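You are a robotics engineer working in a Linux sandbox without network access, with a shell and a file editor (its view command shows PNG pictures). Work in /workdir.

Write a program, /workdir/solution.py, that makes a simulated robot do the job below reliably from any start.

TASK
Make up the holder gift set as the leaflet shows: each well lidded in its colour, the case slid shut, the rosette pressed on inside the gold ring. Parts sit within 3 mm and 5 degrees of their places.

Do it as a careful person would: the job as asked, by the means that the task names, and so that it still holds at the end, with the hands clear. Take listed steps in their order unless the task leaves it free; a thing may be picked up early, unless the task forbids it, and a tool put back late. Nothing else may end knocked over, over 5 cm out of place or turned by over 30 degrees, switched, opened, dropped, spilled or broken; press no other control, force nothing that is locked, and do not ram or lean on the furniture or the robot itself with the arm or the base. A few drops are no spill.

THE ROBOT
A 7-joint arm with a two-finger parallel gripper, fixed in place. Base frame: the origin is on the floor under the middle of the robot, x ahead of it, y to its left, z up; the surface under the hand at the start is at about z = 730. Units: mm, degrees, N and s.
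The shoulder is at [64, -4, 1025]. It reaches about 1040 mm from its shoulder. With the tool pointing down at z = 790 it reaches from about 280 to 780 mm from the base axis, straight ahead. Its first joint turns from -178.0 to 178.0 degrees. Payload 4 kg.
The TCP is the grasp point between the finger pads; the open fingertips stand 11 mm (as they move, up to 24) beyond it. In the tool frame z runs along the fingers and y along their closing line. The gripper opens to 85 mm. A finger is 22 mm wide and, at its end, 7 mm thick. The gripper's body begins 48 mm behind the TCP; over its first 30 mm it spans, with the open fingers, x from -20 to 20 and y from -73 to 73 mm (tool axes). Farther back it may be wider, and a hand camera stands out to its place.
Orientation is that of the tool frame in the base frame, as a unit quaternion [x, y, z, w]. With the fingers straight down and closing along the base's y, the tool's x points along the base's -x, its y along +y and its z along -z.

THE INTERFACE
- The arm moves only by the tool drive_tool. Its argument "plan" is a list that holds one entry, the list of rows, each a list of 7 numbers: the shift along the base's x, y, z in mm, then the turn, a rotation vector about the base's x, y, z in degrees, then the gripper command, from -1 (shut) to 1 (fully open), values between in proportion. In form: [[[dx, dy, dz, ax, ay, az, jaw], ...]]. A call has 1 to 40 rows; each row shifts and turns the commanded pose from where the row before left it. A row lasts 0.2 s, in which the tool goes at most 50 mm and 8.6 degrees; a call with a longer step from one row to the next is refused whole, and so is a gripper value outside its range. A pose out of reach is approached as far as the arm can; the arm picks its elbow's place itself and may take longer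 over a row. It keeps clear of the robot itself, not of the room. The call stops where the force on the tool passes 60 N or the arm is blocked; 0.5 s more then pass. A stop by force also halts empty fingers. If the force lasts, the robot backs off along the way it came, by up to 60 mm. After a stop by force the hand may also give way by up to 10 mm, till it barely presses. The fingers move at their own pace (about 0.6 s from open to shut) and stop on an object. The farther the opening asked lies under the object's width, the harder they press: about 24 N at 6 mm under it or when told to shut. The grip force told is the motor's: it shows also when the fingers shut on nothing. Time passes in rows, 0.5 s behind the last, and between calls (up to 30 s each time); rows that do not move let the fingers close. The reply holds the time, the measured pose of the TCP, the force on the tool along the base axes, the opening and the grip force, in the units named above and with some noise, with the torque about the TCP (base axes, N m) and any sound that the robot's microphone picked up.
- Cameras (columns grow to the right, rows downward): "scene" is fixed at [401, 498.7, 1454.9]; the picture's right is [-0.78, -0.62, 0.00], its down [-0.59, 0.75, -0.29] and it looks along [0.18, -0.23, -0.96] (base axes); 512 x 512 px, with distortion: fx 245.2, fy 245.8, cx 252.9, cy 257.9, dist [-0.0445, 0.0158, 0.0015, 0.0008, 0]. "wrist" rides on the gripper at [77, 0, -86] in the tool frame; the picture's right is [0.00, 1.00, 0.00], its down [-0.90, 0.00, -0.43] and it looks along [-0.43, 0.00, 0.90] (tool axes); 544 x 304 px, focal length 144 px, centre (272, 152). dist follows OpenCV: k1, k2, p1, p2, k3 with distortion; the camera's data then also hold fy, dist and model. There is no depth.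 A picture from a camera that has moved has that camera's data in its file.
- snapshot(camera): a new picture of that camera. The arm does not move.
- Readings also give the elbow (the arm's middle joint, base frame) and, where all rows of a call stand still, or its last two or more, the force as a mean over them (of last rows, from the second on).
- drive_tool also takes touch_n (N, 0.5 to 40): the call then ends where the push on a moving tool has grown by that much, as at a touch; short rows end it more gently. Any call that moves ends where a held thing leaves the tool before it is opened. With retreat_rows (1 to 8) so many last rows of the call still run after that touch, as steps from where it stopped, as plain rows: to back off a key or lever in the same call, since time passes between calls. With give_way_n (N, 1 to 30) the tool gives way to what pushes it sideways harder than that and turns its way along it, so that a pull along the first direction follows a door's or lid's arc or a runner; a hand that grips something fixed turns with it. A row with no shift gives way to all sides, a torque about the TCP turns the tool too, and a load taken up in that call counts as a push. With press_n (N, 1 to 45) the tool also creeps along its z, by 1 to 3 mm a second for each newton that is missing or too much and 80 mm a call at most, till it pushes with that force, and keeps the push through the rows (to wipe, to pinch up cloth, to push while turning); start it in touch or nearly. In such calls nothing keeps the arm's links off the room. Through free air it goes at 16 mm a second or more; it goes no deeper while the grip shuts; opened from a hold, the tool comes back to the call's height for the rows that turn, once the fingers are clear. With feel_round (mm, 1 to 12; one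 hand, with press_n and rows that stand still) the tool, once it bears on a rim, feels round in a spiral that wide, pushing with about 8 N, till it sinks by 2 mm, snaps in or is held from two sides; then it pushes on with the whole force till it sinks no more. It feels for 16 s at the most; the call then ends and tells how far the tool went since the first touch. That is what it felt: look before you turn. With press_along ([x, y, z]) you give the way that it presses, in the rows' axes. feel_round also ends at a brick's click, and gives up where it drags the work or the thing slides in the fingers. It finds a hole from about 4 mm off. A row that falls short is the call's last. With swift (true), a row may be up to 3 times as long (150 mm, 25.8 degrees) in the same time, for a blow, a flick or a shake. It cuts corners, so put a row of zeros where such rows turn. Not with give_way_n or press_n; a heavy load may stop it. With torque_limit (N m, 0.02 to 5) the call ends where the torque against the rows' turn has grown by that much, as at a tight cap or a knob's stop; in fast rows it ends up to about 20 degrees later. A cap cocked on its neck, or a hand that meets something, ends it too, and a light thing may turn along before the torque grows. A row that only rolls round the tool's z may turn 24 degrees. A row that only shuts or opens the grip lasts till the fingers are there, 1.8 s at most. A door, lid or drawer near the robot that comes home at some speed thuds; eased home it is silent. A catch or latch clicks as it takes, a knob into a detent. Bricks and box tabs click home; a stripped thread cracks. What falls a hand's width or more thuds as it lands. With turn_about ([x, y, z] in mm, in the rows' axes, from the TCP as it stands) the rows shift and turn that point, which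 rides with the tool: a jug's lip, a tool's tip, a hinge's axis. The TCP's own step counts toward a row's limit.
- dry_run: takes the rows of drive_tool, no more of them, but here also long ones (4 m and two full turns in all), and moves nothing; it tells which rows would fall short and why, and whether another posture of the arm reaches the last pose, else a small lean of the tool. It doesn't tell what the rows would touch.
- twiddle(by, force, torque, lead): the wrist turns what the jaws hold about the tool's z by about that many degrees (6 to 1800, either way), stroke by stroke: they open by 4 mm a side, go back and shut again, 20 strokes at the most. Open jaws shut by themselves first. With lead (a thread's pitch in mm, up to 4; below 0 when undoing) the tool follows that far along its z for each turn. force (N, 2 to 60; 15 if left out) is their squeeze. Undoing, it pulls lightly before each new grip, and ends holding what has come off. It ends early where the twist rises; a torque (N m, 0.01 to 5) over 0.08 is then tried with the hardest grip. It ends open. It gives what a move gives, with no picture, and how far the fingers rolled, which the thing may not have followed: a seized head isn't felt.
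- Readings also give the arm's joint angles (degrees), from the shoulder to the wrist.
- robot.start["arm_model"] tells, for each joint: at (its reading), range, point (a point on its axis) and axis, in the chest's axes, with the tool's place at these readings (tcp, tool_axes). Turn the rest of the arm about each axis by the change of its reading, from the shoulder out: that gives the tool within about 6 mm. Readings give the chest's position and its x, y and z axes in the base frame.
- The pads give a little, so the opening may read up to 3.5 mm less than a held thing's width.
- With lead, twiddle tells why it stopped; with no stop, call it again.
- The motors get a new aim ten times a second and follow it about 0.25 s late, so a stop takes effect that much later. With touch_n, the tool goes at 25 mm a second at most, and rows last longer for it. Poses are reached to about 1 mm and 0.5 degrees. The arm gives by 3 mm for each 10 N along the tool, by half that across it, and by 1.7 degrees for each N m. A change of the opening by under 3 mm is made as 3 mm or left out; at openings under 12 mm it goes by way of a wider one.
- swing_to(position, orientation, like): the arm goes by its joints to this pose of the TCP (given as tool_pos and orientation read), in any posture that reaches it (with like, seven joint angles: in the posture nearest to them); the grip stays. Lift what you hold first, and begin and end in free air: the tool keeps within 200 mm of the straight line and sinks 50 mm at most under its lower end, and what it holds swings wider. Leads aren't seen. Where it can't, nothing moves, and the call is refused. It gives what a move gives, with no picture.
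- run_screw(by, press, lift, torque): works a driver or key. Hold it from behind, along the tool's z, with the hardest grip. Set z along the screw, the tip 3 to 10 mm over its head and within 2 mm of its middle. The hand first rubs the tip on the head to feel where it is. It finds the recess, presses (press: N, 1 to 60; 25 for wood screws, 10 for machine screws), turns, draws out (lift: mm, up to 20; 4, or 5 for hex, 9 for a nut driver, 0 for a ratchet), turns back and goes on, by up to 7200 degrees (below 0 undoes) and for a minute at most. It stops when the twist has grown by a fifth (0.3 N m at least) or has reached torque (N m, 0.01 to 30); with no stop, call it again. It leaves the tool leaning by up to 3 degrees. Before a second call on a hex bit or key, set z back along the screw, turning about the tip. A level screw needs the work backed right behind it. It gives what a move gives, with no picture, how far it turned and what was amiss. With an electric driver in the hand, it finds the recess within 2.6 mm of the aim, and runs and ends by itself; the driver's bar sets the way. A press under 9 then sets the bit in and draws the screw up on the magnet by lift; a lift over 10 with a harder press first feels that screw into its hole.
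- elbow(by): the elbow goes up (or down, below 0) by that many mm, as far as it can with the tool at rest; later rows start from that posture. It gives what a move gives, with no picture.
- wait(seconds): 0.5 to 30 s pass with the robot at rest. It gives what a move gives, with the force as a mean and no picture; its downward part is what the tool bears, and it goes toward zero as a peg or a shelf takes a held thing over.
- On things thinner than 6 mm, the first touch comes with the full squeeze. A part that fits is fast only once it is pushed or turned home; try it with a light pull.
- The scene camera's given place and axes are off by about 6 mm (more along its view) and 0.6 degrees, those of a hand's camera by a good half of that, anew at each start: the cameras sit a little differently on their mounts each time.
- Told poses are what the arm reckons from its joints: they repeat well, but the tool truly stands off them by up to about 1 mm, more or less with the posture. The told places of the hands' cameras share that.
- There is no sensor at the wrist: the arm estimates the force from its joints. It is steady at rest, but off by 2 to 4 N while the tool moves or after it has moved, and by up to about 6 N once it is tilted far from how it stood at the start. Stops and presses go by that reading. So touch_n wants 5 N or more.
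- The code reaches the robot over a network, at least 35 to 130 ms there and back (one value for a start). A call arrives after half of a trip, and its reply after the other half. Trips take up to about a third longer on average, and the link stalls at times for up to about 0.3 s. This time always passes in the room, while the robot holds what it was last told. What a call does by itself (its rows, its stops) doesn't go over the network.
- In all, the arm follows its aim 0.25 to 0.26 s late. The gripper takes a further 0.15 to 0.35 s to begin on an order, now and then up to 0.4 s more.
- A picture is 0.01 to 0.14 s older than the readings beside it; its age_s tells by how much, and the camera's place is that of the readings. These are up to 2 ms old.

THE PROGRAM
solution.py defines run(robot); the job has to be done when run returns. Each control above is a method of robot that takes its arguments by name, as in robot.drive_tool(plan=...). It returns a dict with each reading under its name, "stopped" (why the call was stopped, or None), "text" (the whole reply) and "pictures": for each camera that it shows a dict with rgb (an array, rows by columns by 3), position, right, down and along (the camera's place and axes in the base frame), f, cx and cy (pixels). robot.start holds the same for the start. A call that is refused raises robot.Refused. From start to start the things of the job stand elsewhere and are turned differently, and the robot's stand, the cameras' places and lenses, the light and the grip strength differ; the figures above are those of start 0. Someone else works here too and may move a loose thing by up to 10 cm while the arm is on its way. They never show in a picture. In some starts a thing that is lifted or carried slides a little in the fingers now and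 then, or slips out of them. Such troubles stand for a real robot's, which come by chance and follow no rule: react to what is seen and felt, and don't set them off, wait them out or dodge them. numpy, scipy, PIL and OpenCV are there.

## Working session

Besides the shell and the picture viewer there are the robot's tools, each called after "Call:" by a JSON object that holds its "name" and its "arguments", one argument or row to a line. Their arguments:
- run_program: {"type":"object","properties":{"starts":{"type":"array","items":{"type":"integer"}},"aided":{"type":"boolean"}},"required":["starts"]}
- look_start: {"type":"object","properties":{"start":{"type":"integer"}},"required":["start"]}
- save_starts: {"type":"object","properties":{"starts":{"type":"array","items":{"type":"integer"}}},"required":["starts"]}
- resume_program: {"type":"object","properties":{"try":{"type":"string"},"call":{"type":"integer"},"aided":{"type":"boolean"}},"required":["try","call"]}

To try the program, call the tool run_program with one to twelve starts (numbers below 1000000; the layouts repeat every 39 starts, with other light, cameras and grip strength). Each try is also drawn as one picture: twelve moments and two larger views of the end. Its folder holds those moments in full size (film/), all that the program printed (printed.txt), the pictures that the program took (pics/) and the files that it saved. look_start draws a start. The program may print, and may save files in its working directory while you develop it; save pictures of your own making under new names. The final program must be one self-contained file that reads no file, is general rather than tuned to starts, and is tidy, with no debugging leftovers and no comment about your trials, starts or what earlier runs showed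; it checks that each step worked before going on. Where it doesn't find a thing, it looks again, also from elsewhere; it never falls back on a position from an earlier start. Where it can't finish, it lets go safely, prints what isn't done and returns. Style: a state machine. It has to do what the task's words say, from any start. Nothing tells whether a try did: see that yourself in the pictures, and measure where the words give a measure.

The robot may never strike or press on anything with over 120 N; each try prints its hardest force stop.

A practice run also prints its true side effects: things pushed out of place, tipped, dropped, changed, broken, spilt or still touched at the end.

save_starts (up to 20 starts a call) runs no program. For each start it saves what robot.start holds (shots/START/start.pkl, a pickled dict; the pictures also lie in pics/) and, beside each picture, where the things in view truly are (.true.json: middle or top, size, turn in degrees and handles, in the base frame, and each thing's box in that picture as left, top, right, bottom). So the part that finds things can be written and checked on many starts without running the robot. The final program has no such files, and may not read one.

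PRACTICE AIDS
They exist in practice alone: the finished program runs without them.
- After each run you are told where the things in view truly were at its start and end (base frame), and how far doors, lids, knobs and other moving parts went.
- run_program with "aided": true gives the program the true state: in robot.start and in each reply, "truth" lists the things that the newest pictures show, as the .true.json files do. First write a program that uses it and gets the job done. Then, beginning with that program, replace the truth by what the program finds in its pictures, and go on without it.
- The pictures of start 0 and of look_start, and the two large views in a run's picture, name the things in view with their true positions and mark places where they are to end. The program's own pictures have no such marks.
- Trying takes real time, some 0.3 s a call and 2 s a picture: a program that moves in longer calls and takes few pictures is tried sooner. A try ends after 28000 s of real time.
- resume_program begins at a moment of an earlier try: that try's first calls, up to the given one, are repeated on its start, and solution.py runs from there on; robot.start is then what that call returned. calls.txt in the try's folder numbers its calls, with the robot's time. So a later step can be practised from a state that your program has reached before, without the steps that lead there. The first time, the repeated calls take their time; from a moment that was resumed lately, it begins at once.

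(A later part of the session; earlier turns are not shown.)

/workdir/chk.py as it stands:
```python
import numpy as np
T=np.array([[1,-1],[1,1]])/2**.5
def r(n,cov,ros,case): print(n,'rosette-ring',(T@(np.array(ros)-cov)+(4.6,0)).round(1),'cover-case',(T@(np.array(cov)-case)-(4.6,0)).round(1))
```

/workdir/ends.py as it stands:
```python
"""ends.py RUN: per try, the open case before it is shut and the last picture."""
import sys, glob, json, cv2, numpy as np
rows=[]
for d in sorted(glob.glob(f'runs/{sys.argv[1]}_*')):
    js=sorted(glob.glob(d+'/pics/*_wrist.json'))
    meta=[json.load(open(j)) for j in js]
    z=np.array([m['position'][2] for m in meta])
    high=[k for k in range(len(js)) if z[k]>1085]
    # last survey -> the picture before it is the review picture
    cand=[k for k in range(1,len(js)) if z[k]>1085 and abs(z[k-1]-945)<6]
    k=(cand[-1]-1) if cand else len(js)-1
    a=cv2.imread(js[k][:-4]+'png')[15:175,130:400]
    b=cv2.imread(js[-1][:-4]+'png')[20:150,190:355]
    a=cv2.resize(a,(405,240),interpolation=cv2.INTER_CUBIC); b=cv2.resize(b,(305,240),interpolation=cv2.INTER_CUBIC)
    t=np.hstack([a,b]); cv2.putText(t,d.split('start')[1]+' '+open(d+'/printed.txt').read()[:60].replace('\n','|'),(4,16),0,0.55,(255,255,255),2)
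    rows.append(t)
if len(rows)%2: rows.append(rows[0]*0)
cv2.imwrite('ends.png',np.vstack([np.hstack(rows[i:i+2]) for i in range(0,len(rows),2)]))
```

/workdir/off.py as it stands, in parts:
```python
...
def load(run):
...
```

Call:
{"name": "run_program", "arguments": {
  "starts": [12013,12019,12029,12030,12033,12040,12042,12046,12012,12024,12037,12026]
}}

```text
start 12013: the program ran to its end; ended at 584 s after 339 calls; force stops 0; side effects: none; picture: runs/134_start12013/film.png
truly, at the start (base frame, mm): waxed holder block middle [335.0, 411.0, 746.0], turned 48.0 degrees; waxed holder block middle [423.0, 553.0, 746.0], turned -149.0 degrees; waxed holder block middle [365.0, 302.0, 746.0], turned -152.0 degrees; knobbed lid middle [404.0, 210.0, 743.0], turned -68.0 degrees; knobbed lid middle [642.0, 130.0, 743.0], turned -174.0 degrees; knobbed lid middle [528.0, 185.0, 743.0], turned -56.0 degrees; knobbed lid middle [433.0, 450.0, 743.0], turned 154.0 degrees; knobbed lid middle [705.0, 194.0, 743.0], turned 51.0 degrees; knobbed lid middle [520.0, 49.0, 743.0], turned 55.0 degrees; sliding fretwork lid middle [713.0, 10.0, 748.0], turned -136.0 degrees; stick-on rosette middle [164.0, 426.0, 740.0], turned -107.0 degrees; wooden collar middle [136.0, 519.0, 754.0], turned -49.0 degrees; narrow ribbon reel middle [95.0, 560.0, 763.0], turned 130.0 degrees; narrow ribbon reel middle [54.0, 601.0, 763.0], turned 130.0 degrees; narrow ribbon reel middle [13.0, 642.0, 763.0], turned 130.0 degrees; stop peg middle [-57.0, 676.0, 758.0], turned -45.0 degrees
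truly, at the end (base frame, mm): waxed holder block middle [511.0, 370.0, 752.0], turned 45.0 degrees; waxed holder block middle [611.0, 272.0, 752.0], turned -135.0 degrees; knobbed lid middle [527.0, 386.0, 775.0], turned -54.0 degrees; knobbed lid middle [496.0, 355.0, 775.0], turned 153.0 degrees; knobbed lid middle [627.0, 287.0, 775.0], turned 68.0 degrees; knobbed lid middle [594.0, 257.0, 775.0], turned 86.0 degrees; sliding fretwork lid middle [563.0, 318.0, 802.0], turned -45.0 degrees; stick-on rosette middle [561.0, 321.0, 806.0], turned 85.0 degrees; presentation case middle [560.0, 321.0, 766.0], turned -45.0 degrees; leaflet middle [803.0, 411.0, 863.0], turned -49.0 degrees

start 12019: the program ran to its end; ended at 532 s after 304 calls; force stops 0; side effects: none; picture: runs/134_start12019/film.png
truly, at the start (base frame, mm): waxed holder block middle [277.0, 317.0, 746.0], turned -106.0 degrees; waxed holder block middle [430.0, 147.0, 746.0], turned -137.0 degrees; waxed holder block middle [411.0, 253.0, 746.0], turned 45.0 degrees; knobbed lid middle [347.0, 527.0, 743.0], turned -18.0 degrees; knobbed lid middle [589.0, 93.0, 743.0], turned 70.0 degrees; knobbed lid middle [528.0, 195.0, 743.0], turned 7.0 degrees; knobbed lid middle [757.0, 110.0, 743.0], turned -71.0 degrees; knobbed lid middle [388.0, 407.0, 743.0], turned 131.0 degrees; knobbed lid middle [482.0, 82.0, 743.0], turned -114.0 degrees; sliding fretwork lid middle [744.0, -60.0, 752.0], turned -51.0 degrees; stick-on rosette middle [538.0, 561.0, 740.0], turned 142.0 degrees; presentation case middle [596.0, 285.0, 766.0], turned -45.0 degrees; leaflet middle [790.0, 414.0, 863.0], turned -59.0 degrees
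truly, at the end (base frame, mm): waxed holder block middle [645.0, 236.0, 752.0], turned -135.0 degrees; waxed holder block middle [547.0, 336.0, 752.0], turned 45.0 degrees; knobbed lid middle [563.0, 350.0, 775.0], turned -49.0 degrees; knobbed lid middle [533.0, 320.0, 775.0], turned -56.0 degrees; knobbed lid middle [661.0, 252.0, 775.0], turned 100.0 degrees; knobbed lid middle [629.0, 220.0, 775.0], turned -99.0 degrees; sliding fretwork lid middle [598.0, 283.0, 802.0], turned -45.0 degrees; stick-on rosette middle [596.0, 287.0, 806.0], turned -7.0 degrees; presentation case middle [596.0, 286.0, 766.0], turned -45.0 degrees; leaflet middle [790.0, 414.0, 863.0], turned -59.0 degrees

start 12029: the program ran to its end; ended at 552 s after 331 calls; force stops 0; side effects: none; picture: runs/134_start12029/film.png
truly, at the start (base frame, mm): waxed holder block middle [379.0, 486.0, 746.0], turned -122.0 degrees; waxed holder block middle [398.0, 243.0, 746.0], turned 29.0 degrees; waxed holder block middle [260.0, 328.0, 746.0], turned 171.0 degrees; knobbed lid middle [810.0, 14.0, 743.0], turned -45.0 degrees; knobbed lid middle [744.0, 61.0, 743.0], turned -65.0 degrees; knobbed lid middle [567.0, 21.0, 743.0], turned 124.0 degrees; knobbed lid middle [479.0, 162.0, 743.0], turned -66.0 degrees; knobbed lid middle [525.0, 101.0, 743.0], turned -32.0 degrees; knobbed lid middle [628.0, 62.0, 743.0], turned -40.0 degrees; sliding fretwork lid middle [718.0, -73.0, 752.0], turned -45.0 degrees; stick-on rosette middle [408.0, 381.0, 740.0], turned -133.0 degrees
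truly, at the end (base frame, mm): waxed holder block middle [581.0, 299.0, 752.0], turned -135.0 degrees; waxed holder block middle [681.0, 200.0, 752.0], turned -135.0 degrees; knobbed lid middle [665.0, 184.0, 775.0], turned -16.0 degrees; knobbed lid middle [696.0, 214.0, 775.0], turned 139.0 degrees; knobbed lid middle [566.0, 282.0, 775.0], turned -50.0 degrees; knobbed lid middle [596.0, 313.0, 775.0], turned -29.0 degrees; sliding fretwork lid middle [634.0, 248.0, 802.0], turned -45.0 degrees; stick-on rosette middle [629.0, 250.0, 806.0], turned -134.0 degrees; presentation case middle [631.0, 250.0, 766.0], turned -45.0 degrees; leaflet middle [874.0, 393.0, 863.0], turned -51.0 degrees

start 12030: the program ran to its end; ended at 596 s after 353 calls; force stops 0; side effects: none; picture: runs/134_start12030/film.png
truly, at the start (base frame, mm): waxed holder block middle [590.0, 610.0, 746.0], turned -29.0 degrees; waxed holder block middle [425.0, 537.0, 746.0], turned 76.0 degrees; waxed holder block middle [392.0, 255.0, 746.0], turned -35.0 degrees; knobbed lid middle [489.0, 168.0, 743.0], turned -40.0 degrees; knobbed lid middle [351.0, 346.0, 743.0], turned -73.0 degrees; knobbed lid middle [561.0, 63.0, 743.0], turned -36.0 degrees; knobbed lid middle [500.0, 459.0, 743.0], turned -70.0 degrees; knobbed lid middle [589.0, 208.0, 743.0], turned -25.0 degrees; knobbed lid middle [618.0, 118.0, 743.0], turned 106.0 degrees; sliding fretwork lid middle [757.0, 55.0, 747.0], turned 64.0 degrees; stick-on rosette middle [342.0, 581.0, 740.0], turned -25.0 degrees; presentation case middle [631.0, 320.0, 766.0], turned -45.0 degrees
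truly, at the end (base frame, mm): waxed holder block middle [581.0, 369.0, 752.0], turned 45.0 degrees; waxed holder block middle [680.0, 271.0, 752.0], turned 45.0 degrees; knobbed lid middle [664.0, 256.0, 775.0], turned -25.0 degrees; knobbed lid middle [566.0, 354.0, 775.0], turned -88.0 degrees; knobbed lid middle [695.0, 285.0, 775.0], turned -10.0 degrees; knobbed lid middle [597.0, 384.0, 775.0], turned 121.0 degrees; sliding fretwork lid middle [634.0, 318.0, 802.0], turned -45.0 degrees; stick-on rosette middle [630.0, 321.0, 806.0], turned -38.0 degrees; presentation case middle [631.0, 321.0, 766.0], turned -45.0 degrees; leaflet middle [822.0, 407.0, 863.0], turned -49.0 degrees

start 12033: the program ran to its end; ended at 585 s after 331 calls; force stops 0; side effects: none; picture: runs/134_start12033/film.png
truly, at the start (base frame, mm): waxed holder block middle [202.0, 366.0, 746.0], turned 115.0 degrees; waxed holder block middle [280.0, 281.0, 746.0], turned 72.0 degrees; waxed holder block middle [399.0, 204.0, 746.0], turned 51.0 degrees; knobbed lid middle [389.0, 83.0, 743.0], turned 112.0 degrees; knobbed lid middle [667.0, 99.0, 743.0], turned 12.0 degrees; knobbed lid middle [500.0, 0.0, 743.0], turned -53.0 degrees; knobbed lid middle [422.0, 387.0, 743.0], turned -120.0 degrees; knobbed lid middle [498.0, 128.0, 743.0], turned 116.0 degrees; knobbed lid middle [549.0, 77.0, 743.0], turned -39.0 degrees; sliding fretwork lid middle [700.0, -155.0, 751.0], turned -35.0 degrees; stick-on rosette middle [348.0, 419.0, 740.0], turned 14.0 degrees; presentation case middle [561.0, 250.0, 766.0], turned -45.0 degrees; leaflet middle [727.0, 436.0, 863.0], turned -53.0 degrees
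truly, at the end (base frame, mm): waxed holder block middle [609.0, 201.0, 752.0], turned 45.0 degrees; waxed holder block middle [511.0, 299.0, 752.0], turned 45.0 degrees; knobbed lid middle [526.0, 315.0, 775.0], turned 129.0 degrees; knobbed lid middle [497.0, 283.0, 775.0], turned 177.0 degrees; knobbed lid middle [623.0, 216.0, 775.0], turned 116.0 degrees; knobbed lid middle [593.0, 186.0, 775.0], turned -39.0 degrees; sliding fretwork lid middle [564.0, 247.0, 802.0], turned -45.0 degrees; stick-on rosette middle [560.0, 251.0, 806.0], turned 8.0 degrees; presentation case middle [560.0, 250.0, 766.0], turned -45.0 degrees; leaflet middle [727.0, 436.0, 863.0], turned -53.0 degrees

start 12040: the program ran to its end; ended at 593 s after 346 calls; force stops 0; side effects: none; picture: runs/134_start12040/film.png
truly, at the start (base frame, mm): waxed holder block middle [325.0, 329.0, 746.0], turned 142.0 degrees; waxed holder block middle [392.0, 440.0, 746.0], turned -4.0 degrees; waxed holder block middle [178.0, 354.0, 746.0], turned -4.0 degrees; knobbed lid middle [443.0, 169.0, 743.0], turned -31.0 degrees; knobbed lid middle [687.0, 39.0, 743.0], turned 179.0 degrees; knobbed lid middle [706.0, 148.0, 743.0], turned -48.0 degrees; knobbed lid middle [514.0, 32.0, 743.0], turned -144.0 degrees; knobbed lid middle [488.0, 116.0, 743.0], turned -64.0 degrees; knobbed lid middle [325.0, 218.0, 743.0], turned 84.0 degrees; sliding fretwork lid middle [648.0, -73.0, 752.0], turned -45.0 degrees; stick-on rosette middle [314.0, 549.0, 740.0], turned -126.0 degrees; presentation case middle [561.0, 250.0, 766.0], turned -45.0 degrees; leaflet middle [810.0, 318.0, 863.0], turned -58.0 degrees
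truly, at the end (base frame, mm): waxed holder block middle [611.0, 201.0, 752.0], turned -135.0 degrees; waxed holder block middle [511.0, 300.0, 752.0], turned 45.0 degrees; knobbed lid middle [595.0, 186.0, 775.0], turned -30.0 degrees; knobbed lid middle [497.0, 285.0, 775.0], turned -115.0 degrees; knobbed lid middle [626.0, 216.0, 775.0], turned -64.0 degrees; knobbed lid middle [527.0, 315.0, 775.0], turned 68.0 degrees; sliding fretwork lid middle [563.0, 248.0, 802.0], turned -45.0 degrees; stick-on rosette middle [560.0, 250.0, 806.0], turned -125.0 degrees; presentation case middle [560.0, 250.0, 766.0], turned -45.0 degrees; leaflet middle [810.0, 318.0, 863.0], turned -58.0 degrees

start 12042: the program ran to its end; ended at 592 s after 340 calls; force stops 0; side effects: none; picture: runs/134_start12042/film.png
truly, at the start (base frame, mm): waxed holder block middle [313.0, 505.0, 746.0], turned -72.0 degrees; waxed holder block middle [252.0, 385.0, 746.0], turned -19.0 degrees; waxed holder block middle [337.0, 265.0, 746.0], turned 166.0 degrees; knobbed lid middle [368.0, 172.0, 743.0], turned -41.0 degrees; knobbed lid middle [451.0, 66.0, 743.0], turned -39.0 degrees; knobbed lid middle [510.0, -5.0, 743.0], turned 93.0 degrees; knobbed lid middle [455.0, 491.0, 743.0], turned -125.0 degrees; knobbed lid middle [563.0, 64.0, 743.0], turned 31.0 degrees; knobbed lid middle [452.0, 205.0, 743.0], turned -110.0 degrees; sliding fretwork lid middle [679.0, -63.0, 748.0], turned -115.0 degrees; stick-on rosette middle [387.0, 433.0, 740.0], turned 47.0 degrees; presentation case middle [561.0, 250.0, 766.0], turned -45.0 degrees; wooden collar middle [136.0, 448.0, 754.0], turned -49.0 degrees
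truly, at the end (base frame, mm): waxed holder block middle [511.0, 299.0, 752.0], turned -135.0 degrees; waxed holder block middle [609.0, 201.0, 752.0], turned 45.0 degrees; knobbed lid middle [526.0, 314.0, 775.0], turned -42.0 degrees; knobbed lid middle [625.0, 216.0, 775.0], turned 109.0 degrees; knobbed lid middle [495.0, 284.0, 775.0], turned -141.0 degrees; knobbed lid middle [594.0, 186.0, 775.0], turned -110.0 degrees; sliding fretwork lid middle [563.0, 247.0, 802.0], turned -45.0 degrees; stick-on rosette middle [559.0, 250.0, 806.0], turned 94.0 degrees; presentation case middle [560.0, 250.0, 766.0], turned -45.0 degrees; leaflet middle [818.0, 346.0, 863.0], turned -29.0 degrees

start 12046: the program ran to its end; ended at 603 s after 342 calls; force stops 0; side effects: none; picture: runs/134_start12046/film.png
truly, at the start (base frame, mm): waxed holder block middle [361.0, 399.0, 746.0], turned 160.0 degrees; waxed holder block middle [418.0, 278.0, 746.0], turned 45.0 degrees; waxed holder block middle [491.0, 246.0, 746.0], turned -151.0 degrees; knobbed lid middle [314.0, 316.0, 743.0], turned 140.0 degrees; knobbed lid middle [637.0, 93.0, 743.0], turned -30.0 degrees; knobbed lid middle [589.0, 39.0, 743.0], turned -91.0 degrees; knobbed lid middle [420.0, 499.0, 743.0], turned 89.0 degrees; knobbed lid middle [542.0, 189.0, 743.0], turned -120.0 degrees; knobbed lid middle [771.0, 95.0, 743.0], turned -18.0 degrees; sliding fretwork lid middle [857.0, -72.0, 749.0], turned 85.0 degrees; stick-on rosette middle [584.0, 526.0, 740.0], turned -172.0 degrees; narrow ribbon reel middle [201.0, 525.0, 763.0], turned 130.0 degrees; wooden collar middle [242.0, 484.0, 754.0], turned -49.0 degrees; narrow ribbon reel middle [160.0, 566.0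, 763.0], turned 130.0 degrees; narrow ribbon reel middle [119.0, 607.0, 763.0], turned 130.0 degrees; stop peg middle [49.0, 641.0, 758.0], turned -45.0 degrees
truly, at the end (base frame, mm): waxed holder block middle [716.0, 236.0, 752.0], turned -135.0 degrees; waxed holder block middle [617.0, 334.0, 752.0], turned -135.0 degrees; knobbed lid middle [633.0, 348.0, 774.0], turned 124.0 degrees; knobbed lid middle [602.0, 318.0, 775.0], turned -15.0 degrees; knobbed lid middle [731.0, 250.0, 775.0], turned -120.0 degrees; knobbed lid middle [701.0, 220.0, 775.0], turned -4.0 degrees; sliding fretwork lid middle [670.0, 283.0, 802.0], turned -45.0 degrees; stick-on rosette middle [667.0, 285.0, 806.0], turned -179.0 degrees; presentation case middle [666.0, 285.0, 766.0], turned -45.0 degrees; leaflet middle [883.0, 379.0, 863.0], turned -57.0 degrees

start 12012: the program ran to its end; ended at 512 s after 308 calls; force stops 0; side effects: none; picture: runs/134_start12012/film.png
truly, at the start (base frame, mm): waxed holder block middle [269.0, 385.0, 746.0], turned 146.0 degrees; waxed holder block middle [337.0, 441.0, 746.0], turned -63.0 degrees; waxed holder block middle [385.0, 333.0, 746.0], turned 45.0 degrees; knobbed lid middle [370.0, 225.0, 743.0], turned -47.0 degrees; knobbed lid middle [425.0, 268.0, 743.0], turned -69.0 degrees; knobbed lid middle [493.0, 178.0, 743.0], turned -51.0 degrees; knobbed lid middle [346.0, 550.0, 743.0], turned 76.0 degrees; knobbed lid middle [490.0, 302.0, 743.0], turned 153.0 degrees; knobbed lid middle [532.0, 249.0, 743.0], turned -58.0 degrees; sliding fretwork lid middle [681.0, 110.0, 747.0], turned -176.0 degrees; stick-on rosette middle [212.0, 541.0, 740.0], turned 119.0 degrees; wooden collar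 middle [136.0, 590.0, 754.0], turned -49.0 degrees; narrow ribbon reel middle [95.0, 631.0, 763.0], turned 130.0 degrees; narrow ribbon reel middle [54.0, 672.0, 763.0], turned 130.0 degrees; narrow ribbon reel middle [13.0, 713.0, 763.0], turned 130.0 degrees
truly, at the end (base frame, mm): waxed holder block middle [611.0, 343.0, 752.0], turned 45.0 degrees; waxed holder block middle [512.0, 442.0, 752.0], turned 45.0 degrees; knobbed lid middle [595.0, 328.0, 775.0], turned -47.0 degrees; knobbed lid middle [497.0, 425.0, 775.0], turned -54.0 degrees; knobbed lid middle [626.0, 358.0, 775.0], turned 153.0 degrees; knobbed lid middle [528.0, 456.0, 775.0], turned -43.0 degrees; sliding fretwork lid middle [564.0, 389.0, 802.0], turned -45.0 degrees; stick-on rosette middle [561.0, 393.0, 806.0], turned -48.0 degrees; presentation case middle [561.0, 392.0, 766.0], turned -45.0 degrees; leaflet middle [832.0, 474.0, 863.0], turned -30.0 degrees

start 12024: the program ran to its end; ended at 564 s after 325 calls; force stops 0; side effects: none; picture: runs/134_start12024/film.png
truly, at the start (base frame, mm): waxed holder block middle [210.0, 510.0, 746.0], turned -166.0 degrees; waxed holder block middle [318.0, 474.0, 746.0], turned 21.0 degrees; waxed holder block middle [323.0, 357.0, 746.0], turned 48.0 degrees; knobbed lid middle [251.0, 626.0, 743.0], turned -94.0 degrees; knobbed lid middle [408.0, 268.0, 743.0], turned 151.0 degrees; knobbed lid middle [453.0, 179.0, 743.0], turned -178.0 degrees; knobbed lid middle [602.0, 279.0, 743.0], turned 51.0 degrees; knobbed lid middle [440.0, 362.0, 743.0], turned -41.0 degrees; knobbed lid middle [495.0, 248.0, 743.0], turned 71.0 degrees; sliding fretwork lid middle [620.0, 144.0, 748.0], turned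 50.0 degrees; stick-on rosette middle [361.0, 623.0, 740.0], turned -101.0 degrees; presentation case middle [525.0, 426.0, 766.0], turned -45.0 degrees
truly, at the end (base frame, mm): waxed holder block middle [573.0, 378.0, 752.0], turned -135.0 degrees; waxed holder block middle [474.0, 476.0, 752.0], turned 45.0 degrees; knobbed lid middle [559.0, 362.0, 775.0], turned -139.0 degrees; knobbed lid middle [589.0, 392.0, 775.0], turned 180.0 degrees; knobbed lid middle [459.0, 460.0, 775.0], turned 142.0 degrees; knobbed lid middle [489.0, 491.0, 775.0], turned 85.0 degrees; sliding fretwork lid middle [528.0, 424.0, 802.0], turned -45.0 degrees; stick-on rosette middle [525.0, 429.0, 806.0], turned 91.0 degrees; presentation case middle [524.0, 427.0, 766.0], turned -45.0 degrees; leaflet middle [776.0, 573.0, 863.0], turned -46.0 degrees

start 12037: the program ran to its end; ended at 566 s after 323 calls; force stops 0; side effects: none; picture: runs/134_start12037/film.png
truly, at the start (base frame, mm): waxed holder block middle [296.0, 473.0, 746.0], turned -151.0 degrees; waxed holder block middle [347.0, 384.0, 746.0], turned 30.0 degrees; waxed holder block middle [374.0, 300.0, 746.0], turned 49.0 degrees; knobbed lid middle [406.0, 181.0, 743.0], turned -149.0 degrees; knobbed lid middle [538.0, 21.0, 743.0], turned -150.0 degrees; knobbed lid middle [631.0, -75.0, 743.0], turned 128.0 degrees; knobbed lid middle [461.0, 270.0, 743.0], turned -60.0 degrees; knobbed lid middle [504.0, 200.0, 743.0], turned -23.0 degrees; knobbed lid middle [473.0, 90.0, 743.0], turned 178.0 degrees; sliding fretwork lid middle [750.0, 18.0, 747.0], turned 109.0 degrees; stick-on rosette middle [281.0, 240.0, 740.0], turned 37.0 degrees; presentation case middle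 [561.0, 320.0, 766.0], turned -45.0 degrees
truly, at the end (base frame, mm): waxed holder block middle [610.0, 271.0, 752.0], turned -135.0 degrees; waxed holder block middle [561.0, 321.0, 752.0], turned 45.0 degrees; waxed holder block middle [511.0, 369.0, 752.0], turned 45.0 degrees; knobbed lid middle [526.0, 384.0, 775.0], turned -134.0 degrees; knobbed lid middle [496.0, 353.0, 775.0], turned -45.0 degrees; knobbed lid middle [626.0, 286.0, 775.0], turned -23.0 degrees; knobbed lid middle [596.0, 256.0, 775.0], turned -166.0 degrees; sliding fretwork lid middle [563.0, 318.0, 802.0], turned -45.0 degrees; stick-on rosette middle [560.0, 321.0, 806.0], turned -141.0 degrees; presentation case middle [560.0, 321.0, 766.0], turned -45.0 degrees; leaflet middle [685.0, 560.0, 863.0], turned -35.0 degrees

start 12026: the program ran to its end; ended at 524 s after 317 calls; force stops 0; side effects: none; picture: runs/134_start12026/film.png
truly, at the start (base frame, mm): waxed holder block middle [446.0, 601.0, 746.0], turned -110.0 degrees; waxed holder block middle [311.0, 519.0, 746.0], turned 69.0 degrees; waxed holder block middle [423.0, 283.0, 746.0], turned 17.0 degrees; knobbed lid middle [446.0, 178.0, 743.0], turned 140.0 degrees; knobbed lid middle [497.0, 137.0, 743.0], turned -51.0 degrees; knobbed lid middle [554.0, 103.0, 743.0], turned 142.0 degrees; knobbed lid middle [480.0, 480.0, 743.0], turned 84.0 degrees; knobbed lid middle [812.0, 136.0, 743.0], turned 55.0 degrees; knobbed lid middle [553.0, 238.0, 743.0], turned 169.0 degrees; sliding fretwork lid middle [718.0, -3.0, 752.0], turned -45.0 degrees; stick-on rosette middle [282.0, 413.0, 740.0], turned -132.0 degrees
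truly, at the end (base frame, mm): waxed holder block middle [581.0, 369.0, 752.0], turned 45.0 degrees; waxed holder block middle [679.0, 271.0, 752.0], turned 45.0 degrees; knobbed lid middle [663.0, 256.0, 775.0], turned 139.0 degrees; knobbed lid middle [695.0, 286.0, 775.0], turned 156.0 degrees; knobbed lid middle [566.0, 354.0, 775.0], turned 68.0 degrees; knobbed lid middle [597.0, 384.0, 775.0], turned 175.0 degrees; sliding fretwork lid middle [634.0, 318.0, 802.0], turned -45.0 degrees; stick-on rosette middle [629.0, 322.0, 806.0], turned -133.0 degrees; presentation case middle [631.0, 321.0, 766.0], turned -45.0 degrees; leaflet middle [823.0, 522.0, 863.0], turned -53.0 degrees
```

```bash
cd /workdir && python3 - <<'E'
from chk import r
r(12013,(563,318),(561,321),(560,321));r(12019,(598,283),(596,287),(596,286));r(12029,(634,248),(629,250),(631,250))
r(12030,(634,318),(630,321),(631,321));r(12033,(564,247),(560,251),(560,250));r(12040,(563,248),(560,250),(560,250))
r(12042,(563,247),(559,250),(560,250));r(12046,(670,283),(667,285),(666,285));r(12012,(564,389),(561,393),(561,392))
r(12024,(528,424),(525,429),(524,427));r(12037,(563,318),(560,321),(560,321));r(12026,(634,318),(629,322),(631,321))
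E
cat runs/134_*/printed.txt; python3 ends.py 134 >/dev/null
```

```text
12013 rosette-ring [1.1 0.7] cover-case [-0.4  0. ]
12019 rosette-ring [0.4 1.4] cover-case [-1.1 -0.7]
12029 rosette-ring [-0.3 -2.1] cover-case [-1.1  0.7]
12030 rosette-ring [-0.3 -0.7] cover-case [-0.4  0. ]
12033 rosette-ring [-1.1  0. ] cover-case [0.3 0.7]
12040 rosette-ring [ 1.1 -0.7] cover-case [-1.1  0.7]
12042 rosette-ring [-0.3 -0.7] cover-case [-0.4  0. ]
12046 rosette-ring [ 1.1 -0.7] cover-case [-0.4  1.4]
12012 rosette-ring [-0.3  0.7] cover-case [-0.4  0. ]
12024 rosette-ring [-1.1  1.4] cover-case [0.3 0.7]
12037 rosette-ring [0.4 0. ] cover-case [-0.4  0. ]
12026 rosette-ring [-1.8 -0.7] cover-case [-0.4  0. ]
```

View /workdir/ends.png

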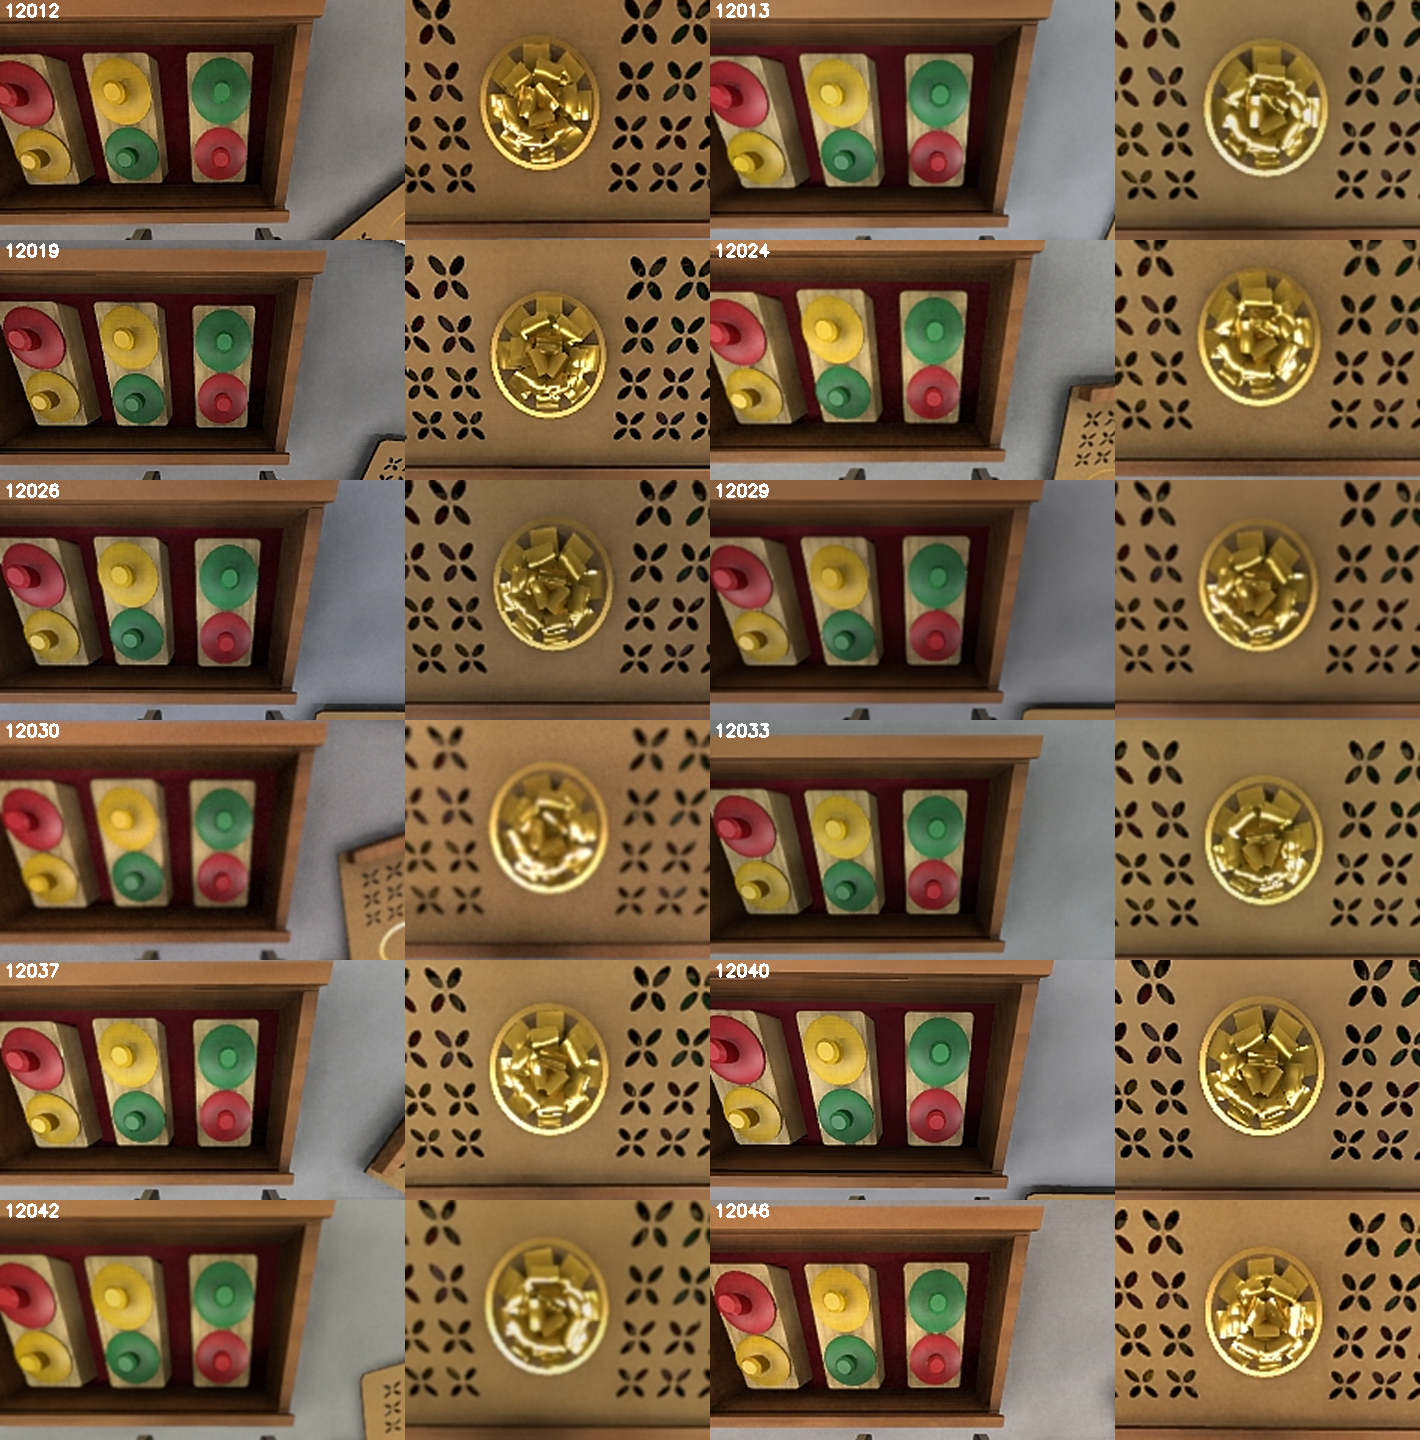

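```bash
cd /workdir && cmp solution.py runs/134_start12012/solution.py && cmp solution.py final_v8.py && echo same; wc -l solution.py; grep -n -i -E "DEV|truth|note\(|checkpoint|open\(|pickle|imread|imwrite|start [0-9]|TODO|trial|earlier run" solution.py | cut -c1-150; grep -n "^import\|^from\|print(" solution.py | cut -c1-120; python3 -m pyflakes solution.py 2>&1 | head -5
python3 - <<'E'
import glob,json,numpy as np
for d in sorted(glob.glob('runs/134_*')):
    js=sorted(glob.glob(d+'/pics/*_wrist.json'))[1:]
    snaps=[int(l.split()[0]) for l in open(d+'/calls.txt') if 'snapshot' in l]
    z=[(c,json.load(open(j))['position'][2]) for j,c in zip(js,snaps)]
    print(d[-5:],len(js),len(snaps),'260:',[c for c,h in z[5:] if abs(h-990)<1.6],'235:',[c for c,h in z[5:] if abs(h-965)<1.2])
E
```

```text
same
2238 solution.py
141:        self.note(robot.start)
143:    def note(self, reply):
157:        done = self.note(self.robot.drive_tool(plan=[[[*map(float, row), self.jaw] for row in rows]], **options))
237:            return self.note(self.robot.swing_to(position=goal.p.tolist(), like=posture,
6:import functools
7:import itertools
9:import cv2
10:import numpy as np
11:from scipy.spatial.transform import Rotation
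1466:                print("Stopped:", trouble)
1470:                print("Not done:", step.name)
python3.13: No module named pyflakes
12012 76 76 260: [35] 235: [225]
12013 85 85 260: [27, 39] 235: []
12019 73 73 260: [] 235: [206]
12024 78 78 260: [] 235: []
12026 78 78 260: [172] 235: []
12029 77 77 260: [] 235: []
12030 88 88 260: [] 235: []
12033 79 79 260: [] 235: []
12037 77 77 260: [213] 235: []
12040 80 80 260: [52] 235: []
12042 79 79 260: [] 235: []
12046 84 84 260: [235] 235: [214]
```

```bash
cd /workdir && python3 - <<'E'
import glob,json,numpy as np,cv2
rows=[]
for n,c in ((12012,35),(12013,27),(12013,39),(12026,172),(12037,213),(12040,52),(12046,235)):
    d=f'runs/134_start{n}'; js=sorted(glob.glob(d+'/pics/*_wrist.png'))[1:]
    snaps=[int(l.split()[0]) for l in open(d+'/calls.txt') if 'snapshot' in l]; i=snaps.index(c); ims=[]
    for k in (i-1,i,i+1):
        im=cv2.resize(cv2.imread(js[k]),(380,212)); cv2.putText(im,f'{n}:{snaps[k]}',(4,16),0,0.55,(255,0,255),2); ims.append(im)
    rows.append(np.hstack(ims))
cv2.imwrite('tmp.png',np.vstack(rows))
E
```

```text
(no output)
```

View /workdir/tmp.png

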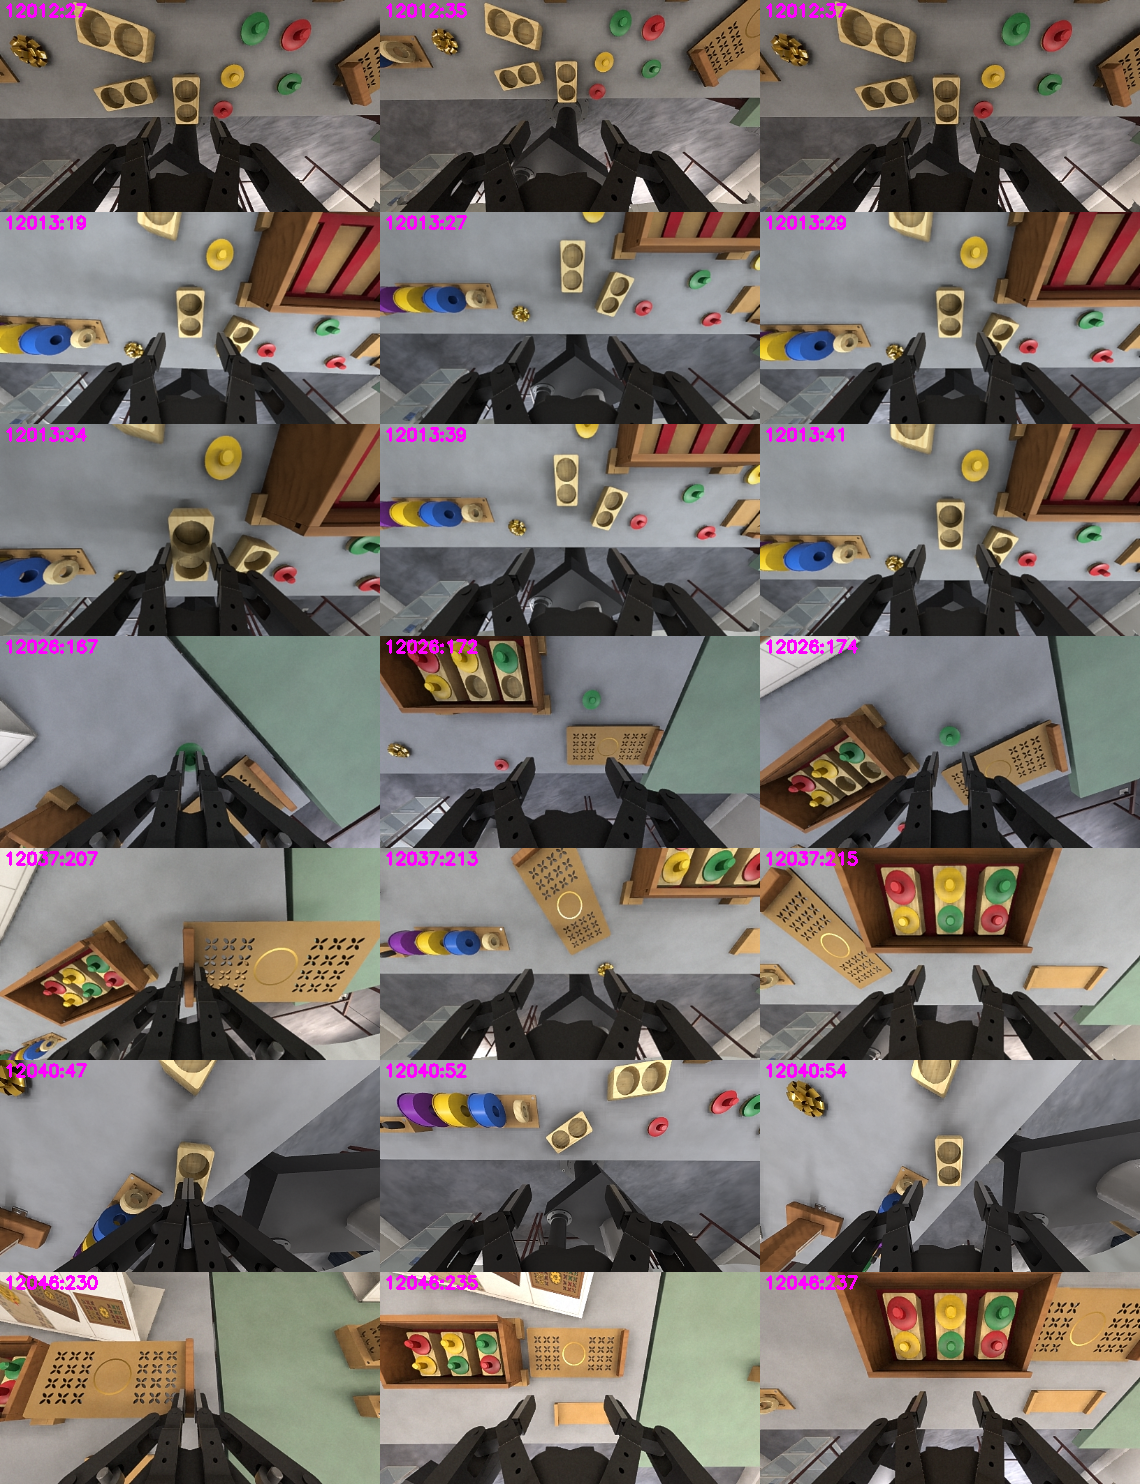

